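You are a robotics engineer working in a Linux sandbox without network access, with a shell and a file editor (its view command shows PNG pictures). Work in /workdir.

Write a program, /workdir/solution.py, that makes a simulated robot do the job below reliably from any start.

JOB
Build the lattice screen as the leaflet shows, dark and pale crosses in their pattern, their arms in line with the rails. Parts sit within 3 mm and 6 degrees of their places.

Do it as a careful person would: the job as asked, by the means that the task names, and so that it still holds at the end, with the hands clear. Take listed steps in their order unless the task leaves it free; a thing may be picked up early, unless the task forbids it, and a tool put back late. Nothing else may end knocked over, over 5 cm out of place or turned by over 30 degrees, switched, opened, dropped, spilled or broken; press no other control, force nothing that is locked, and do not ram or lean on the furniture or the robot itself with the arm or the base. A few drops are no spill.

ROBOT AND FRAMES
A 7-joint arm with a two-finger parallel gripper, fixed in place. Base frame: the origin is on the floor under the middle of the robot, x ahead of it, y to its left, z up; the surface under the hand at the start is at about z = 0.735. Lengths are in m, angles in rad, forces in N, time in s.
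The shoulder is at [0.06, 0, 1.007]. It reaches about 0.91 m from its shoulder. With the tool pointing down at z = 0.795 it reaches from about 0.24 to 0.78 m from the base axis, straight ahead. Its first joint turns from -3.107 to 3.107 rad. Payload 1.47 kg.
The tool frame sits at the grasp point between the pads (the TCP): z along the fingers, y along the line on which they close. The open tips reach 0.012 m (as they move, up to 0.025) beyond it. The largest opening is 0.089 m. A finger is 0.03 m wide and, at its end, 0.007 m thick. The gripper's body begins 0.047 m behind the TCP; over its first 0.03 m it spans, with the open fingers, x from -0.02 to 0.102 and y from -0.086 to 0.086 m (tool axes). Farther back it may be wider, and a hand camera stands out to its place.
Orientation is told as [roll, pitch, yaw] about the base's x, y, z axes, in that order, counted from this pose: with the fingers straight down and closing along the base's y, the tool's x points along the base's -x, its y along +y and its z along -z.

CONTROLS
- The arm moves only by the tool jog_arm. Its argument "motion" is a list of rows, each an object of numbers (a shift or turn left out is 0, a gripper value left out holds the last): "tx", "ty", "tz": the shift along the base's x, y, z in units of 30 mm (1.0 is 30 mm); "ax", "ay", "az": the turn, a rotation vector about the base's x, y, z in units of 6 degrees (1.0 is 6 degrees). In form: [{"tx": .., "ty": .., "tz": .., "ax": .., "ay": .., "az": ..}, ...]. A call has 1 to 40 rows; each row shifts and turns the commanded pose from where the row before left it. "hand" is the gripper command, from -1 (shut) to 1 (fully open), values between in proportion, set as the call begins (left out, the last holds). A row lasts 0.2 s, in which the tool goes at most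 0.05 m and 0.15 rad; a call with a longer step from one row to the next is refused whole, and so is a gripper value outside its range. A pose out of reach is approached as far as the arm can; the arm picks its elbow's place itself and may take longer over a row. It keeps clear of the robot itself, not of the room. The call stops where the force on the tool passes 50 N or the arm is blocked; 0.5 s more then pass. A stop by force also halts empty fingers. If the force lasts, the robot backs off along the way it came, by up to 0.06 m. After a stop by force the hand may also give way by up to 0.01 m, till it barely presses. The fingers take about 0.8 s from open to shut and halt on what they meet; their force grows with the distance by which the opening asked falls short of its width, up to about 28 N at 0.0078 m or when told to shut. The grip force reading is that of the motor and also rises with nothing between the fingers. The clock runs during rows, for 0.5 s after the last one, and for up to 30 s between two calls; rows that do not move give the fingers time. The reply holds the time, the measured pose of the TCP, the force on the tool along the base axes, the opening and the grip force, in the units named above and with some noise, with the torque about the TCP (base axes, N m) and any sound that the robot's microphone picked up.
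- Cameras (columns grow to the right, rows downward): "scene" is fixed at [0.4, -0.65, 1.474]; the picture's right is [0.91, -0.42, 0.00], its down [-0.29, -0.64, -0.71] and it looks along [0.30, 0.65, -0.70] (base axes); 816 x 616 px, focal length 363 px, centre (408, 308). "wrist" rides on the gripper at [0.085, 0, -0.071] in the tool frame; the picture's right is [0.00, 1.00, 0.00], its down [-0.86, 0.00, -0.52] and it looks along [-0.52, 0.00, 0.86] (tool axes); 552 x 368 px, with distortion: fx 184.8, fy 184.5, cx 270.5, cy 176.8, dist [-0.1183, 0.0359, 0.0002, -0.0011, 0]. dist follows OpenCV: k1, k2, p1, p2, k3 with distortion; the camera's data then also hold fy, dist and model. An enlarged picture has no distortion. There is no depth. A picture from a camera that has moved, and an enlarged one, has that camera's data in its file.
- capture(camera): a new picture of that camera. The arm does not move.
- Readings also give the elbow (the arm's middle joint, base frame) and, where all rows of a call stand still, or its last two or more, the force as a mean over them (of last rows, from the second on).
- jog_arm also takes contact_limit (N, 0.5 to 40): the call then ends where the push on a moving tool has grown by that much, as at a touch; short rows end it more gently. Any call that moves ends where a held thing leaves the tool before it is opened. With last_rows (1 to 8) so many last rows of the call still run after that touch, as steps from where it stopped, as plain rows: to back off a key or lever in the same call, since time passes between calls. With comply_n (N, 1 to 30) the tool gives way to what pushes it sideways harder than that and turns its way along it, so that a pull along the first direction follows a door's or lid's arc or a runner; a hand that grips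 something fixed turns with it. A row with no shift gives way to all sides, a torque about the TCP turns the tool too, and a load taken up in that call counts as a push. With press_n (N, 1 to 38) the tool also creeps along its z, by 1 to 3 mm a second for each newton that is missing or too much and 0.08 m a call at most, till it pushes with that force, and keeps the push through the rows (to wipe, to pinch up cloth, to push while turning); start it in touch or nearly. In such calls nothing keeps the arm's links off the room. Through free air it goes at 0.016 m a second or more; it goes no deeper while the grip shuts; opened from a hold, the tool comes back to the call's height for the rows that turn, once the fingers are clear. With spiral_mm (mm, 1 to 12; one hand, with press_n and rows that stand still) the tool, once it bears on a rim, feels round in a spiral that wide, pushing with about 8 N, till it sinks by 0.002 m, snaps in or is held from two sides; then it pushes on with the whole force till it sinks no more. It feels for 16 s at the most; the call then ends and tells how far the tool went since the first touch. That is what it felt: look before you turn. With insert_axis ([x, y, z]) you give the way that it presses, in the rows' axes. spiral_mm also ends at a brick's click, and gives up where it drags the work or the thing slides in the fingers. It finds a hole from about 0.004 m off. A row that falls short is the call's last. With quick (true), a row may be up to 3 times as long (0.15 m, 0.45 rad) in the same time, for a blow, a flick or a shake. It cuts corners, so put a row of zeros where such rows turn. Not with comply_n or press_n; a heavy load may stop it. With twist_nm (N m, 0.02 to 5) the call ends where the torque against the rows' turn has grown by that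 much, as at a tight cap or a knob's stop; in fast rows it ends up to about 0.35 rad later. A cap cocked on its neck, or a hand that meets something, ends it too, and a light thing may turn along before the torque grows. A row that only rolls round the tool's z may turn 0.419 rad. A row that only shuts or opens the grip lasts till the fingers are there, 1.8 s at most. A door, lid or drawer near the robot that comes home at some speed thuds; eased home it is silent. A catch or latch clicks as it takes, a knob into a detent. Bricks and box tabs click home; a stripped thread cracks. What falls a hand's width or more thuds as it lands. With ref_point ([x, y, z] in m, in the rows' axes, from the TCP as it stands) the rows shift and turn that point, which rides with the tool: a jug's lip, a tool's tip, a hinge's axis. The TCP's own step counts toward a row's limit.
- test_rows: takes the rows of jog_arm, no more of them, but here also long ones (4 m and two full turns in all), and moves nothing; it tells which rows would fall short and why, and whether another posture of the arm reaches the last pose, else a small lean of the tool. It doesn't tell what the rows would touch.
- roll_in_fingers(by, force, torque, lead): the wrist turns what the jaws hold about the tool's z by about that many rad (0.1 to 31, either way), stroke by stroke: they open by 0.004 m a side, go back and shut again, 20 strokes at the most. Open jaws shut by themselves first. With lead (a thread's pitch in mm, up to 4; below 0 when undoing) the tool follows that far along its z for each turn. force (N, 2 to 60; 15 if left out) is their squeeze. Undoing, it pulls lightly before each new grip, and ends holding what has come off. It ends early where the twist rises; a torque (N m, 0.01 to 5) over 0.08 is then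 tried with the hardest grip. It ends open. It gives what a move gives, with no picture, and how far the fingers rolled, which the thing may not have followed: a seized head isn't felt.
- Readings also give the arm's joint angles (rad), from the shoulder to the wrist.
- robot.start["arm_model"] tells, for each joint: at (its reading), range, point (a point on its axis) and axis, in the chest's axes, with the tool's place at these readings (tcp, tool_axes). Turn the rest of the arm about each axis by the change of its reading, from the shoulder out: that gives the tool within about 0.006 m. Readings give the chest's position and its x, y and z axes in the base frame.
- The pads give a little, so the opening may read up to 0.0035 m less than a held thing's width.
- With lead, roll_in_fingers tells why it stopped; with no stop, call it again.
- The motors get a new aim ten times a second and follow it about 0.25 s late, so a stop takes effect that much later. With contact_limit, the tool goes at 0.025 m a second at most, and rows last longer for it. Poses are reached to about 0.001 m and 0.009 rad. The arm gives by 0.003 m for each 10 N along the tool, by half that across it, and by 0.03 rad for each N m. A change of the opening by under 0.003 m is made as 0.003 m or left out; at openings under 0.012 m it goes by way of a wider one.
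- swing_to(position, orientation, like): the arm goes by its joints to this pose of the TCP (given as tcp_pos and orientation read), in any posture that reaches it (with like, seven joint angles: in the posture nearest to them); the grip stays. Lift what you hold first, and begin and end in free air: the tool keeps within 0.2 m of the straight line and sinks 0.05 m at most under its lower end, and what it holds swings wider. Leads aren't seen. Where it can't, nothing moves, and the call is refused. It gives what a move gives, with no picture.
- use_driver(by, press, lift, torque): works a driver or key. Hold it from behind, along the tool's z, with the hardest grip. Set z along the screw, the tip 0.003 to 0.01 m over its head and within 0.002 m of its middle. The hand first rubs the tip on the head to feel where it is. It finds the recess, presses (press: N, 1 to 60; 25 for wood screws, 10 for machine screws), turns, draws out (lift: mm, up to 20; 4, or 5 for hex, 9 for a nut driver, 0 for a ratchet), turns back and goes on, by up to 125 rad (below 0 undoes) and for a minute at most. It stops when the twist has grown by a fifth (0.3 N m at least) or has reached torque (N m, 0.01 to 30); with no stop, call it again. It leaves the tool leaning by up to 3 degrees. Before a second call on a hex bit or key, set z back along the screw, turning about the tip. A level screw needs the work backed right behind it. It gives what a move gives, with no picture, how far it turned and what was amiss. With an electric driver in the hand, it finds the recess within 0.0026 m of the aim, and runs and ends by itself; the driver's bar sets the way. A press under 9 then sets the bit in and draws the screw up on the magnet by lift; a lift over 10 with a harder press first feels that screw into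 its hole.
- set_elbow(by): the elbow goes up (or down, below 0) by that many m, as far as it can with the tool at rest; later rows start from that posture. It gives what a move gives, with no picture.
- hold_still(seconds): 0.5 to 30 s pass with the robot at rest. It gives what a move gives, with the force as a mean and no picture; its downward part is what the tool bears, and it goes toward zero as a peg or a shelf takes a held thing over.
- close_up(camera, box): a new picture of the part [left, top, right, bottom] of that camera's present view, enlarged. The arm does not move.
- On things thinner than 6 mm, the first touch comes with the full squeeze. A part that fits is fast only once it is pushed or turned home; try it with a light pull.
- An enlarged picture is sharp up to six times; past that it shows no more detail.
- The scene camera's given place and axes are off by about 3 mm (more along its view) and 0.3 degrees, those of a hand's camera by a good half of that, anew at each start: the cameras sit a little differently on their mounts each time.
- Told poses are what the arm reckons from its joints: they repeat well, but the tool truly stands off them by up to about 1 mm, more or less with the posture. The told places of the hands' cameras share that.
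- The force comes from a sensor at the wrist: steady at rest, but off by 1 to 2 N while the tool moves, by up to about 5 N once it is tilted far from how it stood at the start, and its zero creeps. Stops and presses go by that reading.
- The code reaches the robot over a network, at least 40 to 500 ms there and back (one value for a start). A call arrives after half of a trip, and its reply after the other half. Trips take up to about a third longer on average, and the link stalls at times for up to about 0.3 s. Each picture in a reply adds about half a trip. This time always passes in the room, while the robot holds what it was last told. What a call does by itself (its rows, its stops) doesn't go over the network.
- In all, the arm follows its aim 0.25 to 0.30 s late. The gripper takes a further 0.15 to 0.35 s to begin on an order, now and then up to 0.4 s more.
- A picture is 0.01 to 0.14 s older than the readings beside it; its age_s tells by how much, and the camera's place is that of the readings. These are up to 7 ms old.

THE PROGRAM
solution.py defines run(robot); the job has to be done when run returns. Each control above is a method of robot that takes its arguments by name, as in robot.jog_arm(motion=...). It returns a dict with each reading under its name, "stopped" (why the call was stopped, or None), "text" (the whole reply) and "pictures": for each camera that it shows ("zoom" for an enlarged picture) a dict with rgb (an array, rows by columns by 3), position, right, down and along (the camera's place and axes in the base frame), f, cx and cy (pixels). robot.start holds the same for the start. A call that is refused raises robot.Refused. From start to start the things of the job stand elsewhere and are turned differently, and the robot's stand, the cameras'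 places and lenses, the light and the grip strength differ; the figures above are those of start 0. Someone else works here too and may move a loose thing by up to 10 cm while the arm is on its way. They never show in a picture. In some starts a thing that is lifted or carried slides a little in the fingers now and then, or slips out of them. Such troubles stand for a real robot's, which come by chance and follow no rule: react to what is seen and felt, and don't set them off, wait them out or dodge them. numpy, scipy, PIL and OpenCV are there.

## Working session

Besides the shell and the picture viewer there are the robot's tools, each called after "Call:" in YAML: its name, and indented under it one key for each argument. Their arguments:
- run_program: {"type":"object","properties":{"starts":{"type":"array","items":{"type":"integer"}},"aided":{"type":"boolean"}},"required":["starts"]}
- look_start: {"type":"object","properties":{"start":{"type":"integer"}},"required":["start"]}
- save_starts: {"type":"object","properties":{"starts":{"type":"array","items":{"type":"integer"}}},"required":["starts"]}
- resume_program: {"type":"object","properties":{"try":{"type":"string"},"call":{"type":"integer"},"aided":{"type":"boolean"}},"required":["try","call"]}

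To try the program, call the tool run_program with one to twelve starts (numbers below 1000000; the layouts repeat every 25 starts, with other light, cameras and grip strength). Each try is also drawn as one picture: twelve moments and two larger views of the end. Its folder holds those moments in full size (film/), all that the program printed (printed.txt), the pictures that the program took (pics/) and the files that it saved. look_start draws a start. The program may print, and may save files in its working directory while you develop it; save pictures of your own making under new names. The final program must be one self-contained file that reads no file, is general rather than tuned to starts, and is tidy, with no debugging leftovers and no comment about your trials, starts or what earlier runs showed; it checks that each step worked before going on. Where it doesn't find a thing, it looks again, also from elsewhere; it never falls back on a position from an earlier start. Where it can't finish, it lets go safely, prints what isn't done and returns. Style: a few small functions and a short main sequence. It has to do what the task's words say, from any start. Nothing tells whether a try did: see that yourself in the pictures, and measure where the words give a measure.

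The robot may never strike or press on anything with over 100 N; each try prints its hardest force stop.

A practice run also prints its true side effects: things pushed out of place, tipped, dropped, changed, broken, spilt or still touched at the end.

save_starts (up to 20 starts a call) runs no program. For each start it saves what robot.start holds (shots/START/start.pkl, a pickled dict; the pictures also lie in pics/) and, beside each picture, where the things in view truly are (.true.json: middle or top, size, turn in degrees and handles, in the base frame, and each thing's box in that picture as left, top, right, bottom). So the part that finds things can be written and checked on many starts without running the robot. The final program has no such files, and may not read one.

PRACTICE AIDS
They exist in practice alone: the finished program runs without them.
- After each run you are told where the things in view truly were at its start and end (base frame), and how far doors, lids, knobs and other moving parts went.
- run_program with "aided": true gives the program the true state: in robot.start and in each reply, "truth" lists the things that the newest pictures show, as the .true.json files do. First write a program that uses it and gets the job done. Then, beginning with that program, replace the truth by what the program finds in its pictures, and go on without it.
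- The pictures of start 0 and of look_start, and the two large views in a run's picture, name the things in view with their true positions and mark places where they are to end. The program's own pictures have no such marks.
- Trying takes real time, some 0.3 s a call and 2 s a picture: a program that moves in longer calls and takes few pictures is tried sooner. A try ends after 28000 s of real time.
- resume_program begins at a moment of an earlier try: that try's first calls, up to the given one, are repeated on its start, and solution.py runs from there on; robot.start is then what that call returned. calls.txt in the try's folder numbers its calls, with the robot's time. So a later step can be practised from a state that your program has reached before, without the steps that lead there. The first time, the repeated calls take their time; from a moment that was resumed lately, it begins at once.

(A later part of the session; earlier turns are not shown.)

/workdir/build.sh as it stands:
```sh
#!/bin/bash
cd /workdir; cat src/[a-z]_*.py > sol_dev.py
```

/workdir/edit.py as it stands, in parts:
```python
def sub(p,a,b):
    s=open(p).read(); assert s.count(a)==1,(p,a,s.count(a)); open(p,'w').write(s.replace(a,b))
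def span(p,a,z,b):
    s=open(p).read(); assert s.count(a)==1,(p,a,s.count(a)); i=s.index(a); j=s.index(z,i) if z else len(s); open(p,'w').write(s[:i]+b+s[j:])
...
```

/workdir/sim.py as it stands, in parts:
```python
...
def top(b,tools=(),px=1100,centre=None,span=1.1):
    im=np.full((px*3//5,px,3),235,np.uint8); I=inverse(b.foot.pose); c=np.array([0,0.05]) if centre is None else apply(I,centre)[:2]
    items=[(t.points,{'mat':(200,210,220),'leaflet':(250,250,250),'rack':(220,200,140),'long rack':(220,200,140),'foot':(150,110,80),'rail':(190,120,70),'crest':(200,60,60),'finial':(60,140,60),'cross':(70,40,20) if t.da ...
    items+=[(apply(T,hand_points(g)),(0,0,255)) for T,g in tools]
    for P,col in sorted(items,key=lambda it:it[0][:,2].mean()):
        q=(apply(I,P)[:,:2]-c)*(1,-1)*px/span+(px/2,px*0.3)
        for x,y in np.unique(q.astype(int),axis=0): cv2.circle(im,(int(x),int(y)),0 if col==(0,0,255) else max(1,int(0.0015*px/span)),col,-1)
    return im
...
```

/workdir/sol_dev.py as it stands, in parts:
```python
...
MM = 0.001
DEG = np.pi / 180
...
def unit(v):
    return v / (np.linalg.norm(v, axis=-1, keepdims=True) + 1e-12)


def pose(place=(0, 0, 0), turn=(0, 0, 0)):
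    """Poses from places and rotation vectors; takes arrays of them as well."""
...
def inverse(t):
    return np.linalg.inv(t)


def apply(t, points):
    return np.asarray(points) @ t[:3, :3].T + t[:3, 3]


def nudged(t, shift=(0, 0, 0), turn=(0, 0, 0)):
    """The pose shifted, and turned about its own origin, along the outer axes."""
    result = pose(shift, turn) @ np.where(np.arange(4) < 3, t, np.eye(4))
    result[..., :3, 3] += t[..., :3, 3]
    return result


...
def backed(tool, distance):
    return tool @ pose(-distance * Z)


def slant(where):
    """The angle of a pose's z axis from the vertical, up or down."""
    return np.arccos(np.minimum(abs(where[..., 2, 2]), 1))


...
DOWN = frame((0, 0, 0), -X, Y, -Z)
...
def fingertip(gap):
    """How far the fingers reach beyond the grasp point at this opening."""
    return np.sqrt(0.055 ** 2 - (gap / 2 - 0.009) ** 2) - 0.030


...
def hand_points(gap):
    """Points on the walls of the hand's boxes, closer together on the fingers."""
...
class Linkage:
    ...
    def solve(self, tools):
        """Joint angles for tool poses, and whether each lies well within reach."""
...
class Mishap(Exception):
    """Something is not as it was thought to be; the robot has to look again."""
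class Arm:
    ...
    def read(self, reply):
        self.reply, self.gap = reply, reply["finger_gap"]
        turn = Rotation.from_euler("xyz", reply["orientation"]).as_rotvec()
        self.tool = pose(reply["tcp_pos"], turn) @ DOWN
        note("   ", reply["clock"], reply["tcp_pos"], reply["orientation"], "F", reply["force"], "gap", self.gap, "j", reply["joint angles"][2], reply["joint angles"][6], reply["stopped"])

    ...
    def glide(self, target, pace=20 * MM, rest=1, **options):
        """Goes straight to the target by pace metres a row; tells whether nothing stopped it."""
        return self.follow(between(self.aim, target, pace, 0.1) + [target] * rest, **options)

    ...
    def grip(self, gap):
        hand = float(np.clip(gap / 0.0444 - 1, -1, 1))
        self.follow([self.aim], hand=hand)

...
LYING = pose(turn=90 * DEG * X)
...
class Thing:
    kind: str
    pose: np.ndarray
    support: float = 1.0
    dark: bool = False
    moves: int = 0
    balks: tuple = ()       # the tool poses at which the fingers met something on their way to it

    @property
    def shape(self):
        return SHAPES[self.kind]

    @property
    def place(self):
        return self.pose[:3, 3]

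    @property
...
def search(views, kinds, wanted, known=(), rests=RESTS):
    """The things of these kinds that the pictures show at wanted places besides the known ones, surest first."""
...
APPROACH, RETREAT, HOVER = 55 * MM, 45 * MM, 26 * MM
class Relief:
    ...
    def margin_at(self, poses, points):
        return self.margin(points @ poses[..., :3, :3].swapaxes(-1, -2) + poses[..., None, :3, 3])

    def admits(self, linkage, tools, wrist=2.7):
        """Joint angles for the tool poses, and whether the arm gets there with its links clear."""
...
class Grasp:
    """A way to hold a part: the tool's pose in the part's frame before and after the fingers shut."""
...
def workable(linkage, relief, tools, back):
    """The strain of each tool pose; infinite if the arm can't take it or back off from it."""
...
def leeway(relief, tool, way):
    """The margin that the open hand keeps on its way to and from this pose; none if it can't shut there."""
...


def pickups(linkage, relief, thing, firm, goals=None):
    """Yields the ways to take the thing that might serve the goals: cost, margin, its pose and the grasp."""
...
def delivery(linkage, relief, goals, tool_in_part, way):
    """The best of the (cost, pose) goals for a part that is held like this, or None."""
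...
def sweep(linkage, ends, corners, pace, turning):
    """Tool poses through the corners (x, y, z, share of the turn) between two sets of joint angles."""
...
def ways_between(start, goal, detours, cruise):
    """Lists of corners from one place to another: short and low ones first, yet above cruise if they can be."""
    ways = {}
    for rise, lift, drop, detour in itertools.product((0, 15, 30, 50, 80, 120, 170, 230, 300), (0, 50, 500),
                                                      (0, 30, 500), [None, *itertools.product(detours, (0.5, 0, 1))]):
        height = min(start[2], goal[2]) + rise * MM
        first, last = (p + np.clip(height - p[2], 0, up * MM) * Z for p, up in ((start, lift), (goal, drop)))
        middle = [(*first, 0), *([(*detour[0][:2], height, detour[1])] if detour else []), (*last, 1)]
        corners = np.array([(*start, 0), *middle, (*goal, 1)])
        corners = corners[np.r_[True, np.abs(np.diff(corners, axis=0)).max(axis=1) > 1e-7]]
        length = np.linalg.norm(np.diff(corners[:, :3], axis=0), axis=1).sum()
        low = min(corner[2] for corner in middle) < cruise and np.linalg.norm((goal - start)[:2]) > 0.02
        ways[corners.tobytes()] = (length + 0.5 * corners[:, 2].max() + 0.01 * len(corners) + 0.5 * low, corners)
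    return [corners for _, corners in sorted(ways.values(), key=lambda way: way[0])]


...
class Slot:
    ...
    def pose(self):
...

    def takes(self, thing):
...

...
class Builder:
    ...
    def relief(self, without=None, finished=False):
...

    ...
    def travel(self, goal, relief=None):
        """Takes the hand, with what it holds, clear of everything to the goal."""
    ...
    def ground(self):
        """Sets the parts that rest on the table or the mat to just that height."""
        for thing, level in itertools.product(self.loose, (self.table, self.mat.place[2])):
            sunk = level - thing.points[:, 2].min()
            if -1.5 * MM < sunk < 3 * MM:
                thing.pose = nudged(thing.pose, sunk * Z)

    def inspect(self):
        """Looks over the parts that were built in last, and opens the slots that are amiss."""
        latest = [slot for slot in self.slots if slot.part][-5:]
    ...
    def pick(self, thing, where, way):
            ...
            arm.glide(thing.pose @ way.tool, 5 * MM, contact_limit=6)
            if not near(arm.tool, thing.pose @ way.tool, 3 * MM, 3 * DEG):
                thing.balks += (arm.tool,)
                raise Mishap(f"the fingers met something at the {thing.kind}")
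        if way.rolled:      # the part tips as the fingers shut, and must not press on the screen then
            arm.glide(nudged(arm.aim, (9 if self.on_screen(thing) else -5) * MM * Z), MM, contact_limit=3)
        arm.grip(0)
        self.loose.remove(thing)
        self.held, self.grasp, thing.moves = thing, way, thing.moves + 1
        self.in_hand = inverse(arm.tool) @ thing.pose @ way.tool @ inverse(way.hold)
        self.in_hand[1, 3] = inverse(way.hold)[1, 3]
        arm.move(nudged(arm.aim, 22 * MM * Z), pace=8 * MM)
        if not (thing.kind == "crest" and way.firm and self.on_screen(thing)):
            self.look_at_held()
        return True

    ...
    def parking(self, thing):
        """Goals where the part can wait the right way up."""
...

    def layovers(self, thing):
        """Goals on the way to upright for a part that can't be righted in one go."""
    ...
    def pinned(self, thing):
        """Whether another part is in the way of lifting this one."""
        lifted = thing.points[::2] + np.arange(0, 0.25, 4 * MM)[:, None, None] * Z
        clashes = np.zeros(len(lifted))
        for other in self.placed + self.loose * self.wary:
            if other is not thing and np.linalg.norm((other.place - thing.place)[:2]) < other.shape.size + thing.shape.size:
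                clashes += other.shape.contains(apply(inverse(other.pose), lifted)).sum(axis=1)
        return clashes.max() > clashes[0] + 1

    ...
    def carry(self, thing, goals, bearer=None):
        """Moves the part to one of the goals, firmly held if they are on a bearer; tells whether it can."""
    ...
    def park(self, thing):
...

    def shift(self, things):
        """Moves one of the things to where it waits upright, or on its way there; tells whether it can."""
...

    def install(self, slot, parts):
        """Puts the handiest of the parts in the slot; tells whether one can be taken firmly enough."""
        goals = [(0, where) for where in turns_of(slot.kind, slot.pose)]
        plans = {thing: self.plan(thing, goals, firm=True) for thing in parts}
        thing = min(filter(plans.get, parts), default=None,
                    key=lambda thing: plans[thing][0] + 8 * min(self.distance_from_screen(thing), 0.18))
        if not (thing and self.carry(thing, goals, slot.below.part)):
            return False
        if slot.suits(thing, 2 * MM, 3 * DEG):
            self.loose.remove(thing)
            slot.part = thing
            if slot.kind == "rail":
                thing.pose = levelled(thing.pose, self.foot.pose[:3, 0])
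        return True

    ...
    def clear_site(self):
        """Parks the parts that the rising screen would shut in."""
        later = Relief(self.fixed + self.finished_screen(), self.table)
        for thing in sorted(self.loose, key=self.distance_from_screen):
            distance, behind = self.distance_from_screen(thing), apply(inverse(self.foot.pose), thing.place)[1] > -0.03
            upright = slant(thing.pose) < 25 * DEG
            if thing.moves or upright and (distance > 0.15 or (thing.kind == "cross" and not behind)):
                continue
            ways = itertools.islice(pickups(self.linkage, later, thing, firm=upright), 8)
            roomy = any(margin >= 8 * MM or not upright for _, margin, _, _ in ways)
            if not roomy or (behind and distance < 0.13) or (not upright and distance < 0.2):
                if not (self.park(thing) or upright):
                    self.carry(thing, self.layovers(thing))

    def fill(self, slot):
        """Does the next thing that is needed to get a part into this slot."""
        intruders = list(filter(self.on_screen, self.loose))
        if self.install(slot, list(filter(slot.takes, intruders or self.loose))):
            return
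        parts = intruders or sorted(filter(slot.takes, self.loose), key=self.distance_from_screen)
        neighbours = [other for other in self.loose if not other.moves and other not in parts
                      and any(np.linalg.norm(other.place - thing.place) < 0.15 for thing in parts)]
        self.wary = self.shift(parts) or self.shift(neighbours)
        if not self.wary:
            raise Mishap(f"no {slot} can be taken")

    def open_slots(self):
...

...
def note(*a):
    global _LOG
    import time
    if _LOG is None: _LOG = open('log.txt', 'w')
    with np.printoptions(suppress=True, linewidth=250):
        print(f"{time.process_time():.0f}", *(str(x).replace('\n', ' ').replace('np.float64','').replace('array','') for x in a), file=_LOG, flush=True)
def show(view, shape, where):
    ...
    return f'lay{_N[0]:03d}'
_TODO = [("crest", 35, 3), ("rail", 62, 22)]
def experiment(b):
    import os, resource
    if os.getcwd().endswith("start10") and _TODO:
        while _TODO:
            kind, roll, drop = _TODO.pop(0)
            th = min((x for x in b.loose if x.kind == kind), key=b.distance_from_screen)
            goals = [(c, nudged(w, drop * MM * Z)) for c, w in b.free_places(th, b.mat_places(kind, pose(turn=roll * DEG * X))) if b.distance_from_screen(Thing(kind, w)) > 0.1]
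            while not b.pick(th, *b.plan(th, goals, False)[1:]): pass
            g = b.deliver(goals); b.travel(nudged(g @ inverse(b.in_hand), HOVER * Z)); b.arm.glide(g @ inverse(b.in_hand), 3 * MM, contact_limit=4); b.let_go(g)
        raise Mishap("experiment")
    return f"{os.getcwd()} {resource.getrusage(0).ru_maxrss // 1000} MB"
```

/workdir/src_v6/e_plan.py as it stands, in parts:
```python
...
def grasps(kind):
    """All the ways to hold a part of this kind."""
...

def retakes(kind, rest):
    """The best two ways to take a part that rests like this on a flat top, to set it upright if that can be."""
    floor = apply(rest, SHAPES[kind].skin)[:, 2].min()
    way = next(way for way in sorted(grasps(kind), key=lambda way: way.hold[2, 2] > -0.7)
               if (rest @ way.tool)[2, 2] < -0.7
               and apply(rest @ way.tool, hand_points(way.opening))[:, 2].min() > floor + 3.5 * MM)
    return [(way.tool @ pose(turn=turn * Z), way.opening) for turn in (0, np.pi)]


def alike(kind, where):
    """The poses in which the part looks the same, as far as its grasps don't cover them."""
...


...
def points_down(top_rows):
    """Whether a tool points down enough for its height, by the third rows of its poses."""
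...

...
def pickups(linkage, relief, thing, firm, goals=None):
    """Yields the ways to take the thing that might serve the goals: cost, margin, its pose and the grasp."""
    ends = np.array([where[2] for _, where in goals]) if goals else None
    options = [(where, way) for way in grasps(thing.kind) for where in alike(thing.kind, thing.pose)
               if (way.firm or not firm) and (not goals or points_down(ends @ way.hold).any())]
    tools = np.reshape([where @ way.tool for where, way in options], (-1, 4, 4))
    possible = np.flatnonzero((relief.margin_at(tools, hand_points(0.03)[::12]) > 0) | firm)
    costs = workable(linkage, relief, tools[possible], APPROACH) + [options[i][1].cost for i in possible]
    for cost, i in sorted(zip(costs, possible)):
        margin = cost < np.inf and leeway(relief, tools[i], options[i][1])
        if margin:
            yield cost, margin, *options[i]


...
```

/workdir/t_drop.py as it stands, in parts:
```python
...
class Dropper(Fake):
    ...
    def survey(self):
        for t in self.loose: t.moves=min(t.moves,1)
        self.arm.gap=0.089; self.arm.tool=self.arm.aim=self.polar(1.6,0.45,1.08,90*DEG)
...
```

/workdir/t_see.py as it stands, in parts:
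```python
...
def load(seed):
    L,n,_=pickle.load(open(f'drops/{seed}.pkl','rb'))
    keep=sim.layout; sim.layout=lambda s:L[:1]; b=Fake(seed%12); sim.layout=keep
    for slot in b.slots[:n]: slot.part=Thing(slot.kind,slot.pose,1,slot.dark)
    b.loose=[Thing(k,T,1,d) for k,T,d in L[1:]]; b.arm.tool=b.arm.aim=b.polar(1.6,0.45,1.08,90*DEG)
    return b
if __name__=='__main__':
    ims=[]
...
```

View /workdir/m.png

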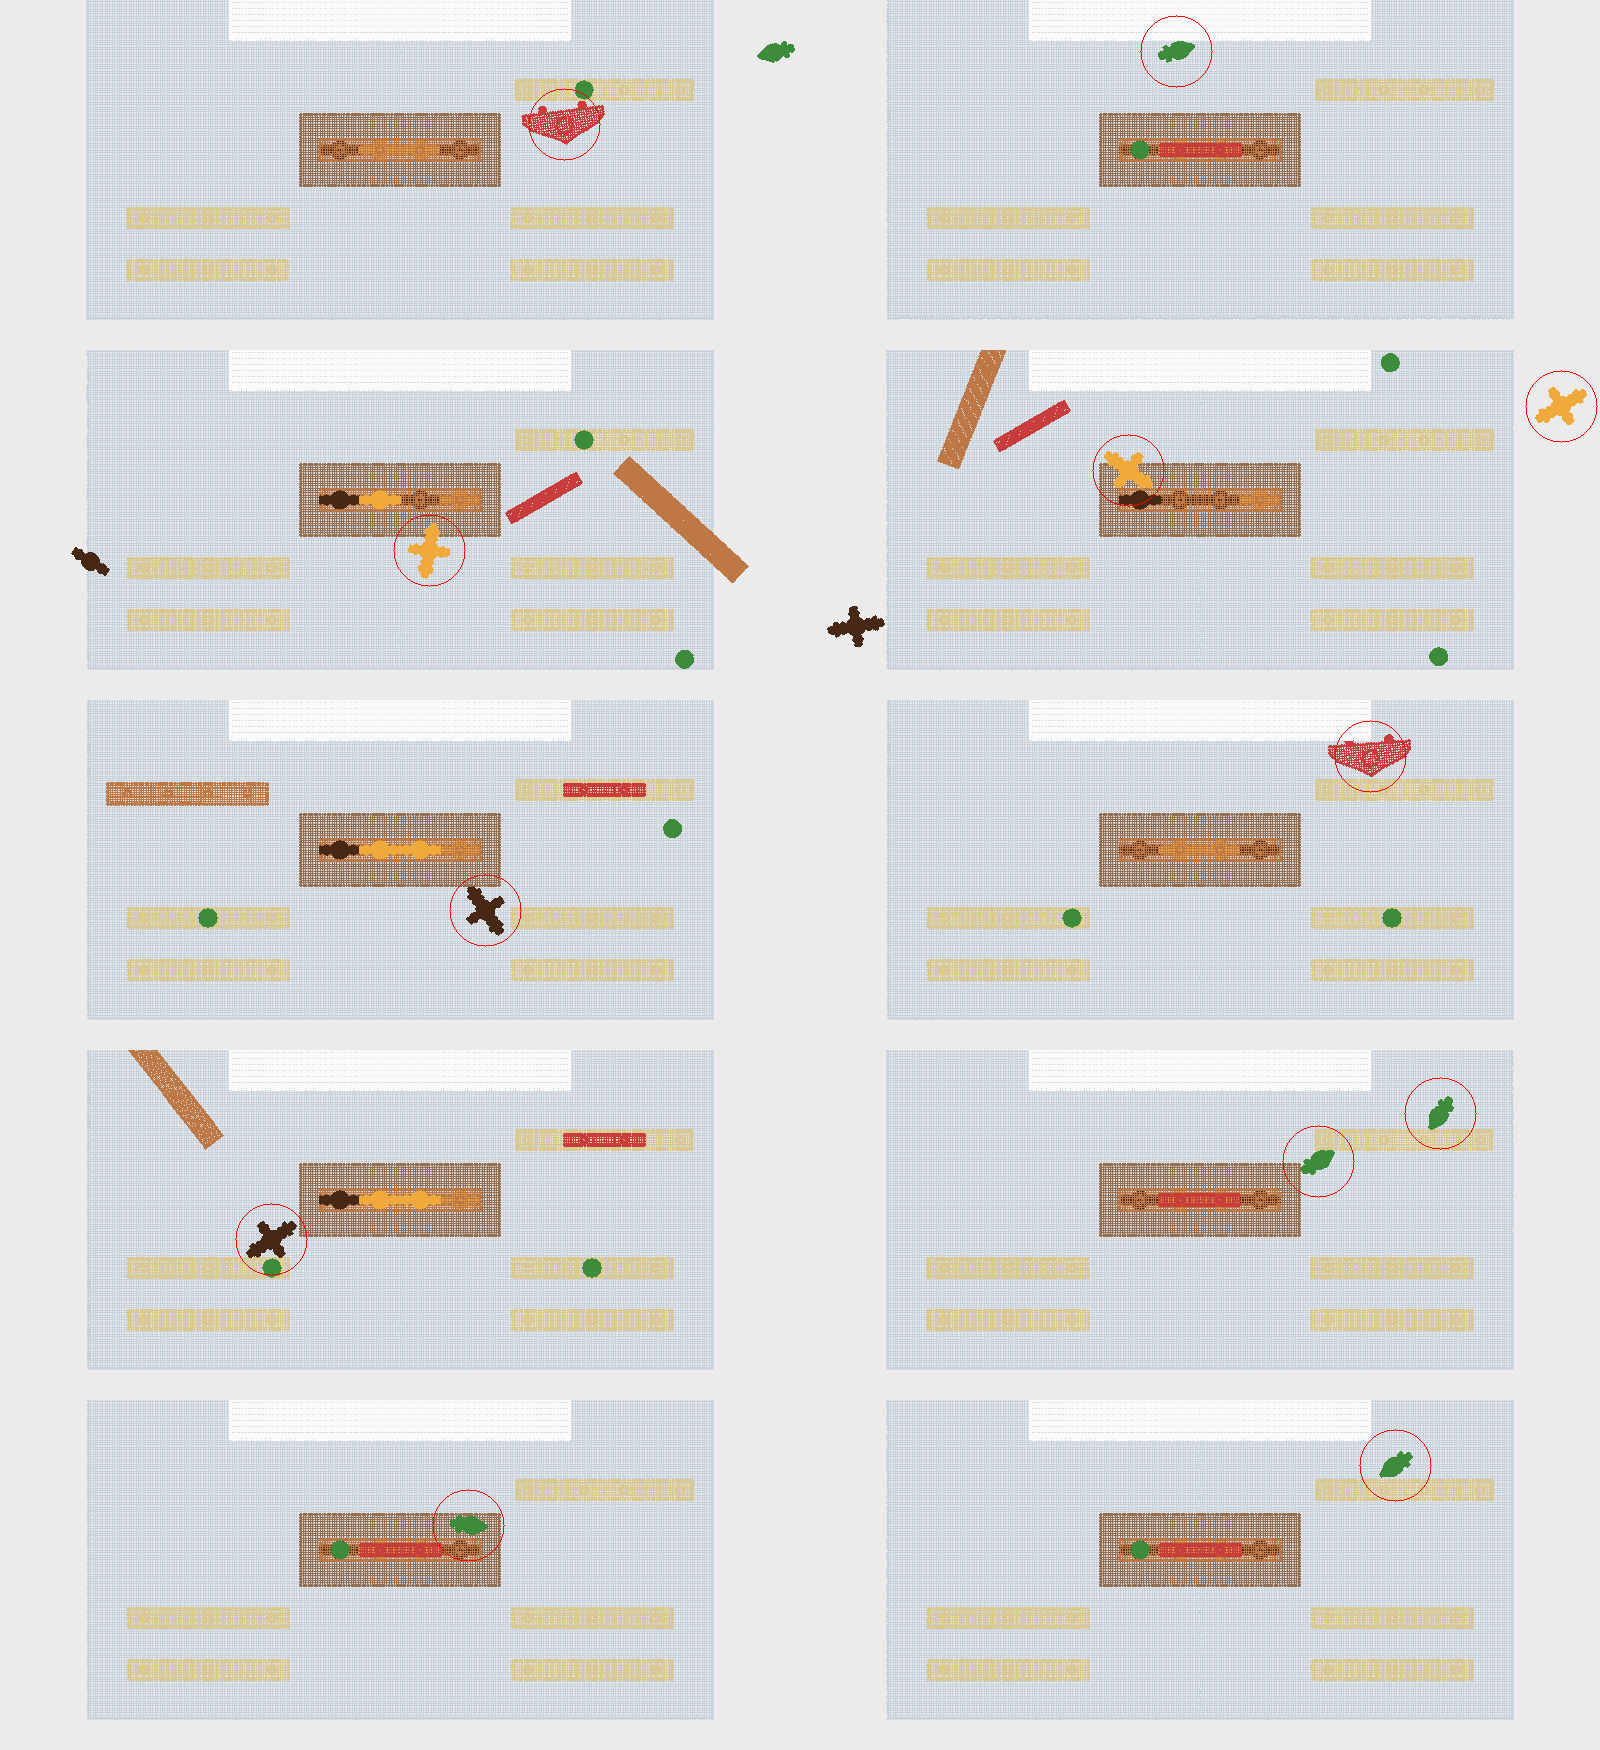

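```bash
cd /workdir; cat > t_pinch.py <<'EOF'
from t_see import *
def pinch(thing, tips):
    x, y, z = apply(inverse(tips), thing.points).T / MM
    inner, gripped, passed = ((abs(x) < half) & (z < deep) for half, deep in ((13, -2), (15, 0), (17, 2)))
    if not inner.any(): return None
    low, high = y[gripped].min(), y[gripped].max()
    wedge, middle = high - low - np.ptp(y[inner]), (low + high) / 2
    one, other = (np.c_[x, z][gripped & (abs(y - side) < 0.5)] for side in (low, high))
    skew = np.linalg.norm(one[:, None] - other, axis=2).min() / (high - low + 1)
    opening = 2 * np.ceil(abs(y[passed] - middle).max() + 4)
    if wedge > 1.5 or skew > 0.4 or high - low < 7 or opening > 88: return None
    width = round(high - low) * MM
    tool = inverse(thing.pose) @ tips @ pose((0, middle * MM, -fingertip(width)))
    return Grasp(tool, tool, width, opening * MM, wedge + 4 * skew + np.linalg.norm(tool[:3,3]) / 0.03, False, False)
def pinches(relief, thing, n=20000):
    random = np.random.default_rng(0)
    turns = Rotation.from_euler("ZXY", random.uniform(-1, 1, (n, 3)) * (180, 25, 55), degrees=True)
    tips = pose(random.choice(thing.points, n), turns.as_rotvec()) @ DOWN
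    tips = tips @ pose(random.uniform((-13, 0, 2), (13, 0, 6), (n, 3)) * MM)
    ways = filter(None, (pinch(thing, tip) for tip in tips))
    return [way for way in ways if relief.margin_at(thing.pose @ way.tool, hand_points(way.opening)[::6]) > 0]
if __name__=='__main__':
  for seed in eval(sys.argv[1]):
    b=load(seed); slot=b.open_slots()[0]
    for t in filter(slot.takes,b.loose):
        t0=time.time(); rel=b.relief(without=t); W=pinches(rel,t); t1=time.time()-t0
        W2=[w for w in W if leeway(rel,t.pose@w.tool,w)>0]
        c=workable(b.linkage,rel,np.reshape([t.pose@w.tool for w in W2],(-1,4,4)),APPROACH)
        ok=[(round(w.cost,1),round(w.width*1000),round(leeway(rel,t.pose@w.tool,w)*1000),round(slant(t.pose@w.tool)/DEG)) for w,k in zip(W2,c) if k<np.inf]
        print(seed,t.kind,apply(inverse(b.foot.pose),t.place).round(3),f'{t1:.0f}s',len(W),len(W2),len(ok),str(sorted(ok)[:4]).replace('np.float64',''),flush=True)
EOF
pkill -f t_drop; cat a.txt b.txt | awk '{n++; d+=$5; if($2=="FAIL")f++} END{print n,f,d}'; export OMP_NUM_THREADS=1; L=$(ls drops | sed 's/.pkl//' | sort -n | tr '\n' ','); python t_pinch.py "[$L][::2]" > a.txt & python t_pinch.py "[$L][1::2]" > b.txt; wait; cat a.txt b.txt
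```

```text
40 19 164
4 cross [-0.161 -0.05  -0.015] 5s 234 9 7 [((1.5), 53, 2, 22), ((1.6), 48, 2, 15), ((1.9), 46, 2, 18), ((2.2), 33, 2, 42)]
8 finial [ 0.086  0.031 -0.003] 3s 73 1 1 [((1.4), 37, 2, 21)]
10 crest [ 0.205  0.032 -0.018] 4s 95 4 1 [((3.1), 29, 2, 25)]
12 cross [ 0.036 -0.063 -0.01 ] 5s 683 130 40 [((1.2), 43, 4, 16), ((1.3), 16, 2, 10), ((1.4), 44, 4, 4), ((1.5), 34, 4, 18)]
15 cross [ 0.107 -0.076 -0.015] 5s 624 40 31 [((1.0), 49, 2, 35), ((1.0), 49, 4, 30), ((1.0), 49, 4, 34), ((1.0), 61, 2, 42)]
21 cross [ 0.026 -0.064 -0.01 ] 5s 703 138 43 [((1.2), 43, 2, 37), ((1.3), 43, 2, 37), ((1.3), 43, 2, 49), ((1.3), 44, 2, 31)]
31 cross [ 0.151 -0.032 -0.015] 5s 487 78 69 [((1.2), 11, 8, 5), ((1.3), 43, 2, 13), ((1.5), 11, 2, 37), ((1.5), 11, 4, 17)]
34 cross [ 0.096 -0.061 -0.01 ] 5s 969 127 43 [((0.8), 49, 4, 14), ((0.9), 49, 2, 17), ((0.9), 49, 4, 10), ((1.1), 43, 2, 22)]
36 finial [-0.058 -0.067 -0.016] 4s 441 43 15 [((1.1), 18, 2, 46), ((1.7), 18, 4, 11), ((1.7), 18, 4, 38), ((1.8), 18, 2, 20)]
42 rail [-0.147  0.066  0.006] 5s 683 563 99 [((1.6), 27, 14, 7), ((1.7), 31, 8, 35), ((1.7), 31, 8, 41), ((2.0), 28, 14, 27)]
5 finial [ 0.148  0.048 -0.016] 4s 233 6 4 [((1.3), 18, 2, 41), ((2.3), 20, 2, 24), ((2.3), 20, 4, 22), ((2.4), 19, 2, 15)]
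5 finial [ 0.301  0.108 -0.016] 4s 1100 218 83 [((0.9), 18, 2, 13), ((1.0), 18, 2, 16), ((1.0), 20, 2, 14), ((1.1), 18, 4, 20)]
9 finial [ 0.245  0.106 -0.016] 4s 777 98 25 [((1.0), 18, 4, 11), ((1.1), 16, 4, 8), ((1.3), 18, 2, 3), ((1.4), 18, 2, 21)]
11 finial [-0.029  0.124 -0.016] 4s 148 9 0 []
14 cross [ 0.451  0.117 -0.024] 4s 3073 1032 420 [((0.5), 68, 4, 2), ((0.5), 68, 4, 15), ((0.5), 68, 4, 17), ((0.5), 68, 4, 22)]
14 cross [-0.089  0.037  0.02 ] 5s 580 319 191 [((0.8), 49, 4, 28), ((1.0), 46, 8, 22), ((1.0), 48, 2, 17), ((1.1), 46, 2, 16)]
16 crest [ 0.213  0.117 -0.018] 4s 112 11 6 [((2.4), 27, 2, 13), ((2.8), 35, 2, 3), ((3.0), 21, 4, 14), ((3.0), 33, 2, 8)]
30 cross [-0.111 -0.079 -0.015] 5s 693 73 50 [((1.0), 48, 2, 42), ((1.0), 49, 4, 21), ((1.0), 61, 2, 9), ((1.0), 61, 4, 6)]
30 cross [ 0.028 -0.056 -0.009] 4s 426 152 45 [((1.4), 34, 2, 24), ((1.5), 8, 4, 27), ((1.6), 11, 4, 24), ((1.6), 34, 2, 37)]
33 cross [-0.013  0.036 -0.002] 5s 183 43 0 []
35 finial [ 0.3    0.003 -0.015] 4s 2908 1050 835 [((0.5), 44, 4, 1), ((0.6), 44, 2, 6), ((0.6), 44, 2, 7), ((0.6), 44, 4, 3)]
40 cross [-0.175 -0.054 -0.011] 4s 1185 278 143 [((0.7), 48, 4, 12), ((0.7), 49, 4, 16), ((0.8), 49, 4, 5), ((0.8), 49, 4, 16)]
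```

```bash
cd /workdir; cat > /tmp/e2.py <<'EOF'
from edit import *
sub(E,'''def retakes(kind, rest):''','''def pinch(thing, tips):
    """The makeshift grasp with the middle of the fingertips at this pose, if the pads find a hold there."""
    x, y, z = apply(inverse(tips), thing.points).T / MM
    inner, gripped, passed = ((abs(x) < half) & (z < deep) for half, deep in ((13, -2), (15, 0), (17, 2)))
    if not inner.any():
        return None
    low, high = y[gripped].min(), y[gripped].max()
    width, middle, wedge = round(high - low), (low + high) / 2, high - low - np.ptp(y[inner])
    one, other = (np.c_[x, z][gripped & (abs(y - side) < 0.5)] for side in (low, high))
    skew = np.linalg.norm(one[:, None] - other, axis=2).min() / (width + 1)
    opening = 2 * np.ceil(abs(y[passed] - middle).max() + 4)
    if wedge > 1.5 or skew > 0.4 or width < 7 or opening > 88:
        return None
    tool = inverse(thing.pose) @ tips @ pose((0, middle * MM, -fingertip(width * MM)))
    cost = 2 + wedge + 4 * skew + np.linalg.norm(tool[:3, 3]) / (30 * MM)
    return Grasp(tool, tool, width * MM, opening * MM, cost, firm=False, rolled=False)


def pinches(thing, count=25000):
    """Makeshift grasps from above, drawn at random, for a part that lies where none of the usual ones fits."""
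    random = np.random.default_rng(len(thing.pinches))
    turns = Rotation.from_euler("ZXY", random.uniform(-1, 1, (count, 3)) * (180, 25, 55), degrees=True)
    tips = pose(random.choice(thing.points, count), turns.as_rotvec()) @ DOWN
    tips = tips @ pose(random.uniform((-13, 0, 2), (13, 0, 6), (count, 3)) * MM)
    return tuple(filter(None, (pinch(thing, place) for place in tips)))


def retakes(kind, rest):''')
span(E,'''    options = [(where, way) for way in grasps(thing.kind)''','''    for cost, i in sorted(zip(costs, possible)):''','''    options = [(where, way) for way in (*grasps(thing.kind), *thing.pinches) for where in alike(thing.kind, thing.pose)
               if (way.firm or not firm) and points_down(where[2] @ way.tool)
               and (not goals or points_down(ends @ way.hold).any())
               and relief.margin_at(where @ way.tool, hand_points(way.opening)[::12]) > 0]
    tools = np.reshape([where @ way.tool for where, way in options], (-1, 4, 4))
    costs = workable(linkage, relief, tools, APPROACH) + [way.cost for _, way in options]
''')
sub(E,'''    for cost, i in sorted(zip(costs, possible)):
        margin = cost < np.inf and leeway(relief, tools[i], options[i][1])
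        if margin:
            yield cost, margin, *options[i]''','''    for i in np.argsort(costs, kind="stable"):
        margin = costs[i] < np.inf and leeway(relief, tools[i], options[i][1])
        if margin:
            yield costs[i], margin, *options[i]''')
sub(D,'''on their way to it
''','''on their way to it
    pinches: tuple = ()     # makeshift grasps for it as it now lies
''')
sub(F,'''        self.held, self.grasp, thing.moves = thing, way, thing.moves + 1
''','''        self.held, self.grasp, thing.moves, thing.pinches = thing, way, thing.moves + 1, ()
''')
sub(F,'''    def install(self, slot, parts):''','''    def pry(self, things):
        """Shifts one of the things by a makeshift grasp; tells whether it can."""
        for thing in things:
            thing.pinches = pinches(thing)
        return self.shift(things)

    def install(self, slot, parts):''')
sub(F,'self.shift(parts) or self.shift(neighbours)','self.shift(parts) or self.shift(neighbours) or self.pry(parts)')
sub(F,'''                if not (self.park(thing) or upright):
                    self.carry(thing, self.layovers(thing))
''','''                if not (self.park(thing) or upright or self.carry(thing, self.layovers(thing))):
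                    self.pry([thing])
''')
sub(F,'''            if other is not thing and np.linalg.norm((other.place - thing.place)[:2]) < other.shape.size + thing.shape.size:
''','''            apart = np.linalg.norm((other.place - thing.place)[:2])
            if other is not thing and apart < other.shape.size + thing.shape.size:
''')
EOF
cat edit.py; PYTHONPATH=. python /tmp/e2.py; ./build.sh; sed -n '/^def pickups/,/^def delivery/p' src/e_plan.py
cat > t_res.py <<'EOF'
from t_see import *
for seed in eval(sys.argv[1]):
    b=load(seed); slot=b.open_slots()[0]; t0=time.time(); msg=''
    try:
        for _ in range(8):
            if slot.part: break
            b.fill(slot)
    except Mishap as m: msg=m
    print(seed,'OK' if slot.part else 'FAIL',msg,f'{time.time()-t0:.0f}s',*b.story,flush=True)
EOF
export OMP_NUM_THREADS=1; L=$(ls drops | sed 's/.pkl//' | sort -n | tr '\n' ','); python t_res.py "[$L][::2]" > a.txt 2>&1 & python t_res.py "[$L][1::2]" > b.txt 2>&1; wait; cat a.txt b.txt
```

```text
def sub(p,a,b):
    s=open(p).read(); assert s.count(a)==1,(p,a,s.count(a)); open(p,'w').write(s.replace(a,b))
def span(p,a,z,b):
    s=open(p).read(); assert s.count(a)==1,(p,a,s.count(a)); i=s.index(a); j=s.index(z,i) if z else len(s); open(p,'w').write(s[:i]+b+s[j:])
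A,B,C,D,E,F,Zd=['src/'+n+'.py' for n in 'a_geometry b_vision c_arm d_find e_plan f_build z_dev'.split()]
def pickups(linkage, relief, thing, firm, goals=None):
    """Yields the ways to take the thing that might serve the goals: cost, margin, its pose and the grasp."""
    ends = np.array([where[2] for _, where in goals]) if goals else None
    options = [(where, way) for way in (*grasps(thing.kind), *thing.pinches) for where in alike(thing.kind, thing.pose)
               if (way.firm or not firm) and points_down(where[2] @ way.tool)
               and (not goals or points_down(ends @ way.hold).any())
               and relief.margin_at(where @ way.tool, hand_points(way.opening)[::12]) > 0]
    tools = np.reshape([where @ way.tool for where, way in options], (-1, 4, 4))
    costs = workable(linkage, relief, tools, APPROACH) + [way.cost for _, way in options]
    for i in np.argsort(costs, kind="stable"):
        margin = costs[i] < np.inf and leeway(relief, tools[i], options[i][1])
        if margin:
            yield costs[i], margin, *options[i]


def delivery(linkage, relief, goals, tool_in_part, way):
Still running in the background as job /tmp/bash_jobs.1000/bba5052e8320 (pid 5282).
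```

```bash
cd /workdir; cat a.txt b.txt
```

```text
4 OK  29s fin0/4>P0/14 cro*11/4>P11/4 cro*45/4>P45/22 cro0/22>S0/14
8 FAIL no finial can be taken 8s
10 OK  29s fin0/8>P0/14 cre*11/2>P11/14 cre*90/4>P0/22 cre0/8>S0/8
12 OK  23s cro*16/4>P4/14 cro*45/4>P45/22 cro0/22>S0/14
15 OK  19s cro*6/2>P8/14 cro*45/4>P45/14 cro0/14>S0/14
21 OK  26s cro*27/2>P11/8 cro*45/4>P45/14 cro0/14>S0/14
31 OK  15s fin0/14>P0/14 cro*44/2>P54/8 cro0/22>S0/14
34 OK  11s cro*43/2>P59/4 cro0/14>S0/14
36 OK  25s fin*8/4>P6/8 fin*45/8>P45/4 fin0/14>S0/8
42 FAIL there is no free way 13s rai0/4
5 OK  269s fin*17/4>P18/4 fin*7/8>P7/8 fin*7/8>P7/8 fin*7/8>P7/8 fin*7/8>P7/8 fin*7/8>P6/8 fin*60/4>P30/8 fin0/14>S0/8
9 OK  42s fin*7/4>P10/4 fin*46/2>P45/4 fin0/14>S0/8
11 FAIL no finial can be taken 8s
14 OK  8s cro*33/8>P60/22 cro0/22>S0/14
16 OK  23s cre*3/8>P3/14 cre*90/4>P0/22 cre0/8>S0/8
30 OK  34s cro*18/4>P8/14 cro*60/4>P30/22 cro0/22>S0/14
33 FAIL there is no free way 42s cro*15/2
35 FAIL no finial can be taken 222s fin*7/8>P7/8 fin*7/8>P7/8 fin*7/8>P7/8 fin*7/8>P7/8 fin*7/8>P7/8
40 OK  9s fin0/4>P0/14 cro*17/2>P60/14 cro0/22>S0/14
```

```bash
cd /workdir; cat > t_35.py <<'EOF'
from t_see import *
for seed in (35,5):
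  b=load(seed); slot=b.open_slots()[0]
  t=[t for t in b.loose if slot.takes(t)][-1]
  for k in range(2):
    rel=b.relief(without=t); G=b.parking(t)
    print(apply(inverse(b.foot.pose),t.place).round(3),(b.foot.pose[:3,:3].T@t.pose[:3,2]).round(2),'goals',len(G))
    P=list(pickups(b.linkage,rel,t,False,G)); print(len(P),[(round(c,1),round(m*1000),round(slant(w_@w.tool)/DEG),round(slant(w.hold)/DEG)) for c,m,w_,w in P[:10]])
    print([bool(delivery(b.linkage,rel,G,w.hold,w)) for c,m,w_,w in P[:10]], sum(bool(delivery(b.linkage,rel,G,w.hold,w)) for c,m,w_,w in P))
    rest=LYING@pose(turn=np.arctan2(*t.pose[2,:2])*Z)
    print('retake',[(round(slant(rest@T)/DEG),round(slant(T)/DEG),o,(T[:3,3]*1000).round(1)) for T,o in retakes('finial',rest)])
    b.carry(t,b.layovers(t))
EOF
OMP_NUM_THREADS=1 python t_35.py | sed 's/np.float64//g'
```

```text
[ 0.3    0.003 -0.015] [-0.5   0.87  0.  ] goals 360
6 [((4.0), 2, 31, 60), ((4.0), 2, 31, 60), ((4.2), 4, 31, 60), ((4.2), 4, 31, 60), ((5.0), 2, 31, 60), ((5.1), 4, 31, 60)]
[False, False, False, False, False, False] 0
retake [(7, 90, (0.056), array([-18.8,  -5. ,   0. ])), (7, 90, (0.056), array([-18.8,  -5. ,   0. ]))]
[ 0.3    0.003 -0.015] [-0.5   0.87  0.  ] goals 360
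6 [((4.0), 2, 31, 60), ((4.0), 2, 31, 60), ((4.2), 4, 31, 60), ((4.2), 4, 31, 60), ((5.0), 2, 31, 60), ((5.1), 4, 31, 60)]
[False, False, False, False, False, False] 0
retake [(7, 90, (0.056), array([-18.8,  -5. ,   0. ])), (7, 90, (0.056), array([-18.8,  -5. ,   0. ]))]
[ 0.301  0.108 -0.016] [-0.55 -0.83  0.05] goals 360
0 []
[] 0
retake [(45, 45, (0.034), array([-11. ,  19. ,  13.4])), (45, 45, (0.034), array([-11. ,  19. ,  13.4]))]
[ 0.301  0.108 -0.016] [-0.55 -0.83  0.05] goals 360
0 []
[] 0
retake [(45, 45, (0.034), array([-11. ,  19. ,  13.4])), (45, 45, (0.034), array([-11. ,  19. ,  13.4]))]
```

```bash
cd /workdir; cat > /tmp/e3.py <<'EOF'
from edit import *
sub(F,'''            if -1.5 * MM < sunk < 3 * MM:
                thing.pose = nudged(thing.pose, sunk * Z)
''','''            if -1.5 * MM < sunk < 3 * MM:
                thing.pose = nudged(thing.pose, sunk * Z)
            if thing.kind == "finial":      # it is the same all round, and its grasps count from a level x axis
                thing.pose = thing.pose @ pose(turn=-np.arctan2(*thing.pose[2, :2]) * Z)
''')
EOF
PYTHONPATH=. python /tmp/e3.py; ./build.sh; sed -i 's/; b.arm.tool=b.arm.aim=b.polar(1.6,0.45,1.08,90\*DEG)$/; b.arm.tool=b.arm.aim=b.polar(1.6,0.45,1.08,90*DEG); b.ground()/' t_see.py; sed -i 's/        for t in self.loose: t.moves=min(t.moves,1)/        self.ground()\n&/' t_drop.py
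cat > t_42.py <<'EOF'
from t_see import *
import sol_dev
orig=sol_dev.route; ims=[]
def spy(linkage, relief, start, goal, body, detours, cruise):
    r=orig(linkage, relief, start, goal, body, detours, cruise)
    if r is None:
        print('no route; held',b.held and b.held.kind,'margins',relief.margin_at(np.array([start,goal]),body),'admit',relief.admits(linkage,np.array([start,goal]))[1], apply(inverse(b.foot.pose),np.array([start,goal])[:,:3,3]).round(3))
        print([ (h,int(relief.margin_at(nudged(start,h*MM*Z),body)*1000), bool(relief.admits(linkage,nudged(start,h*MM*Z)[None])[1][0])) for h in range(0,260,20)])
        im=top(b,[(start,b.arm.gap),(goal,b.arm.gap)],px=800,span=1.0); ims.append(im)
    return r
sol_dev.route=spy
for seed in eval(sys.argv[1]):
    b=load(seed); slot=b.open_slots()[0]; print(seed,len(b.placed))
    try:
        for _ in range(8):
            if slot.part: break
            b.fill(slot)
    except Mishap as m: print(m)
    print(b.story)
if ims: cv2.imwrite('m.png',np.hstack(ims)[...,::-1])
EOF
export OMP_NUM_THREADS=1; python t_res.py 5,35 > a.txt 2>&1 & python t_42.py 42,33; wait; cat a.txt
```

```text
42 14
no route; held rail margins [0.004 0.022] admit [ True  True] [[-0.147  0.066  0.048]
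 [-0.     0.     0.256]]
[(0, 4, True), (20, 4, True), (40, 8, True), (60, 14, True), (80, 22, False), (100, 22, False), (120, 22, False), (140, 22, False), (160, 22, False), (180, 22, False), (200, 22, False), (220, 22, False), (240, 22, False)]
there is no free way
['rai0/4']
33 13
no route; held cross margins [0.    0.022] admit [ True  True] [[-0.019  0.055  0.039]
 [ 0.291 -0.008  0.034]]
[(0, 0, True), (20, 0, True), (40, 0, True), (60, 0, True), (80, 0, True), (100, 0, True), (120, 0, False), (140, 2, False), (160, 4, False), (180, 4, False), (200, 8, False), (220, 22, False), (240, 22, False)]
there is no free way
['cro*15/2']
5 OK  30s fin*17/4>P18/4 fin*45/2>P45/4 fin0/14>S0/8
35 OK  32s fin*0/8>P0/8 fin*45/8>P45/4 fin0/14>S0/8
```

```bash
cd /workdir; cat > /tmp/e4.py <<'EOF'
from edit import *
span(E,'''    ways = {}
''','''        corners = np.array([(*start, 0)''','''    ways, stops = {}, [None, *itertools.product(detours, (0.5, 0, 1), (False, True))]
    for rise, lift, drop, stop in itertools.product((0, 15, 30, 50, 80, 120, 170, 230, 300), (0, 50, 500),
                                                    (0, 30, 500), stops):
        height = min(start[2], goal[2]) + rise * MM
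        first, last = (p + np.clip(height - p[2], 0, up * MM) * Z for p, up in ((start, lift), (goal, drop)))
        middle = [(*first, 0), (*last, 1)]
        if stop:
            (x, y, _), share, stair = stop
            middle[1:1] = [(x, y, z, share) for z in ((first[2], last[2]) if stair else (height,))]
''')
EOF
PYTHONPATH=. python /tmp/e4.py; ./build.sh; sed -n '/^def ways_between/,/^def route/p' src/e_plan.py; export OMP_NUM_THREADS=1; time python t_42.py 42; python - <<'EOF'
import time
from sol_dev import *
t=time.time(); w=ways_between(np.array([0,0.7,0.8]),np.array([0.4,0.4,1.0]),np.random.rand(6,3),0); print(len(w),time.time()-t)
EOF
```

```text
def ways_between(start, goal, detours, cruise):
    """Lists of corners from one place to another: short and low ones first, yet above cruise if they can be."""
    ways, stops = {}, [None, *itertools.product(detours, (0.5, 0, 1), (False, True))]
    for rise, lift, drop, stop in itertools.product((0, 15, 30, 50, 80, 120, 170, 230, 300), (0, 50, 500),
                                                    (0, 30, 500), stops):
        height = min(start[2], goal[2]) + rise * MM
        first, last = (p + np.clip(height - p[2], 0, up * MM) * Z for p, up in ((start, lift), (goal, drop)))
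        middle = [(*first, 0), (*last, 1)]
        if stop:
            (x, y, _), share, stair = stop
            middle[1:1] = [(x, y, z, share) for z in ((first[2], last[2]) if stair else (height,))]
        corners = np.array([(*start, 0), *middle, (*goal, 1)])
        corners = corners[np.r_[True, np.abs(np.diff(corners, axis=0)).max(axis=1) > 1e-7]]
        length = np.linalg.norm(np.diff(corners[:, :3], axis=0), axis=1).sum()
        low = min(corner[2] for corner in middle) < cruise and np.linalg.norm((goal - start)[:2]) > 0.02
        ways[corners.tobytes()] = (length + 0.5 * corners[:, 2].max() + 0.01 * len(corners) + 0.5 * low, corners)
    return [corners for _, corners in sorted(ways.values(), key=lambda way: way[0])]


def route(linkage, relief, start, goal, body, detours, cruise):
826 0.11554813385009766Traceback (most recent call last):
  File "/workdir/t_42.py", line 12, in <module>
    for seed in eval(sys.argv[1]):
                ~~~~^^^^^^^^^^^^^
TypeError: 'int' object is not iterable

real	0m1.051s
user	0m0.909s
sys	0m0.071s
```

```bash
cd /workdir; export OMP_NUM_THREADS=1; time python t_42.py "[42]"
```

```text
42 14
no route; held rail margins [0.004 0.022] admit [ True  True] [[-0.147  0.066  0.048]
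 [-0.     0.     0.256]]
[(0, 4, True), (20, 4, True), (40, 8, True), (60, 14, True), (80, 22, False), (100, 22, False), (120, 22, False), (140, 22, False), (160, 22, False), (180, 22, False), (200, 22, False), (220, 22, False), (240, 22, False)]
there is no free way
['rai0/4']
real	0m21.968s
user	0m20.931s
sys	0m0.276s
```

```bash
cd /workdir; cat > t_42b.py <<'EOF'
from t_see import *
import sol_dev, collections
orig=sol_dev.route
def spy(linkage, relief, start, goal, body, detours, cruise):
    if b.held:
        for h in (0,60,80,140,200):
            T=nudged(start,h*MM*Z)[None]; a,ok=linkage.solve(T); print(h,a.round(2),ok,np.linalg.norm((T[0,:3,3]-linkage.shoulder)[:2]).round(3))
        ends=linkage.solve(np.array([start,goal]))[0]; print(ends.round(2)); why=collections.Counter()
        for c in ways_between(start[:3,3],goal[:3,3],detours,cruise):
            tools=sweep(linkage,ends,c,8*MM,0.06); m=relief.margin_at(tools,body).min()
            if m>=4*MM:
                ang,ad=relief.admits(linkage,tools,wrist=3); why[(len(c),int(m*1000),bool(ad.all()),bool(linkage.solve(tools)[1].all()))]+=1
        print(why); cv2.imwrite('m.png',top(b,[(start,b.arm.gap)],px=900,span=1.0)[...,::-1]); raise SystemExit
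    return orig(linkage, relief, start, goal, body, detours, cruise)
sol_dev.route=spy
b=load(42); b.fill(b.open_slots()[0])
EOF
OMP_NUM_THREADS=1 python t_42b.py
```

```text
0 [[ 0.99  1.1   0.    0.77  0.    1.27 -1.35]] [ True] 0.711
60 [[ 0.99  1.11  0.    0.59  0.    1.44 -1.35]] [ True] 0.711
80 [[ 0.99  1.17  0.    0.45  0.    1.55 -1.35]] [False] 0.711
140 [[ 0.99  1.09  0.    0.45  0.    1.65 -1.35]] [False] 0.711
200 [[ 0.99  1.77  0.    0.45 -0.    2.8  -1.35]] [False] 0.711
[[ 0.99  1.1   0.    0.77  0.    1.27 -1.35]
 [ 0.78  0.59  0.    1.07  0.    1.49 -1.57]]
Counter({(5, 4, False, False): 99, (4, 4, False, False): 53, (6, 4, False, False): 17, (3, 4, False, False): 6})
```

```bash
cd /workdir; python - <<'EOF'
from edit import *
old=open('src_v6/e_plan.py').read(); i=old.index('def ways_between'); j=old.index('def route')
span(E,'def ways_between','def route',old[i:j])
span(Zd,'_TODO = [',None,'''def experiment(b):
    import os, resource
    return f"{os.getcwd()} {resource.getrusage(0).ru_maxrss // 1000} MB"
def _clumsy():
    import os, re
    m = re.search(r"start(1\\d\\d\\d)$", os.getcwd())
    if not m: return
    rng, left, pick = np.random.default_rng(int(m[1])), [5], Builder.pick
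    def clumsy(b, thing, where, way):
        ok = pick(b, thing, where, way)
        if ok and left[0] and len(b.placed) >= 4 and rng.random() < 0.3 and apply(inverse(b.foot.pose), thing.place)[1] > -0.17:
            left[0] -= 1
            to = unit((b.foot.place - thing.place) * (1, 1, 0)) * rng.uniform(0, 0.04) + rng.uniform(0, 0.03) * Z
            with suppress(Mishap):
                b.travel(nudged(b.arm.aim, to))
            note("LETGO", thing.kind, apply(inverse(b.foot.pose), (b.arm.tool @ b.in_hand)[:3, 3]).round(3))
            b.arm.grip(min(way.opening + 0.02, 0.089)); b.arm.glide(backed(b.arm.tool, 0.04)); b.arm.grip(0)
            raise Mishap("experiment")
        return ok
    Builder.pick = clumsy
_clumsy()
''')
EOF
./build.sh; cp sol_dev.py solution.py; cp -r src src_v7; cat final.py; tail -22 solution.py | head -8
```

```text
import glob,re
src=''.join(open(p).read() for p in sorted(glob.glob('src/[a-y]_*.py')))
src=''.join(l for l in src.splitlines(True) if not l.strip().startswith('note('))
assert 'note(' not in src and 'show(' not in src
open('sol_final.py','w').write(src.rstrip()+'\n'); compile(src,'f','exec')
    return f'lay{_N[0]:03d}'
def experiment(b):
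    import os, resource
    return f"{os.getcwd()} {resource.getrusage(0).ru_maxrss // 1000} MB"
def _clumsy():
    import os, re
    m = re.search(r"start(1\d\d\d)$", os.getcwd())
    if not m: return
```

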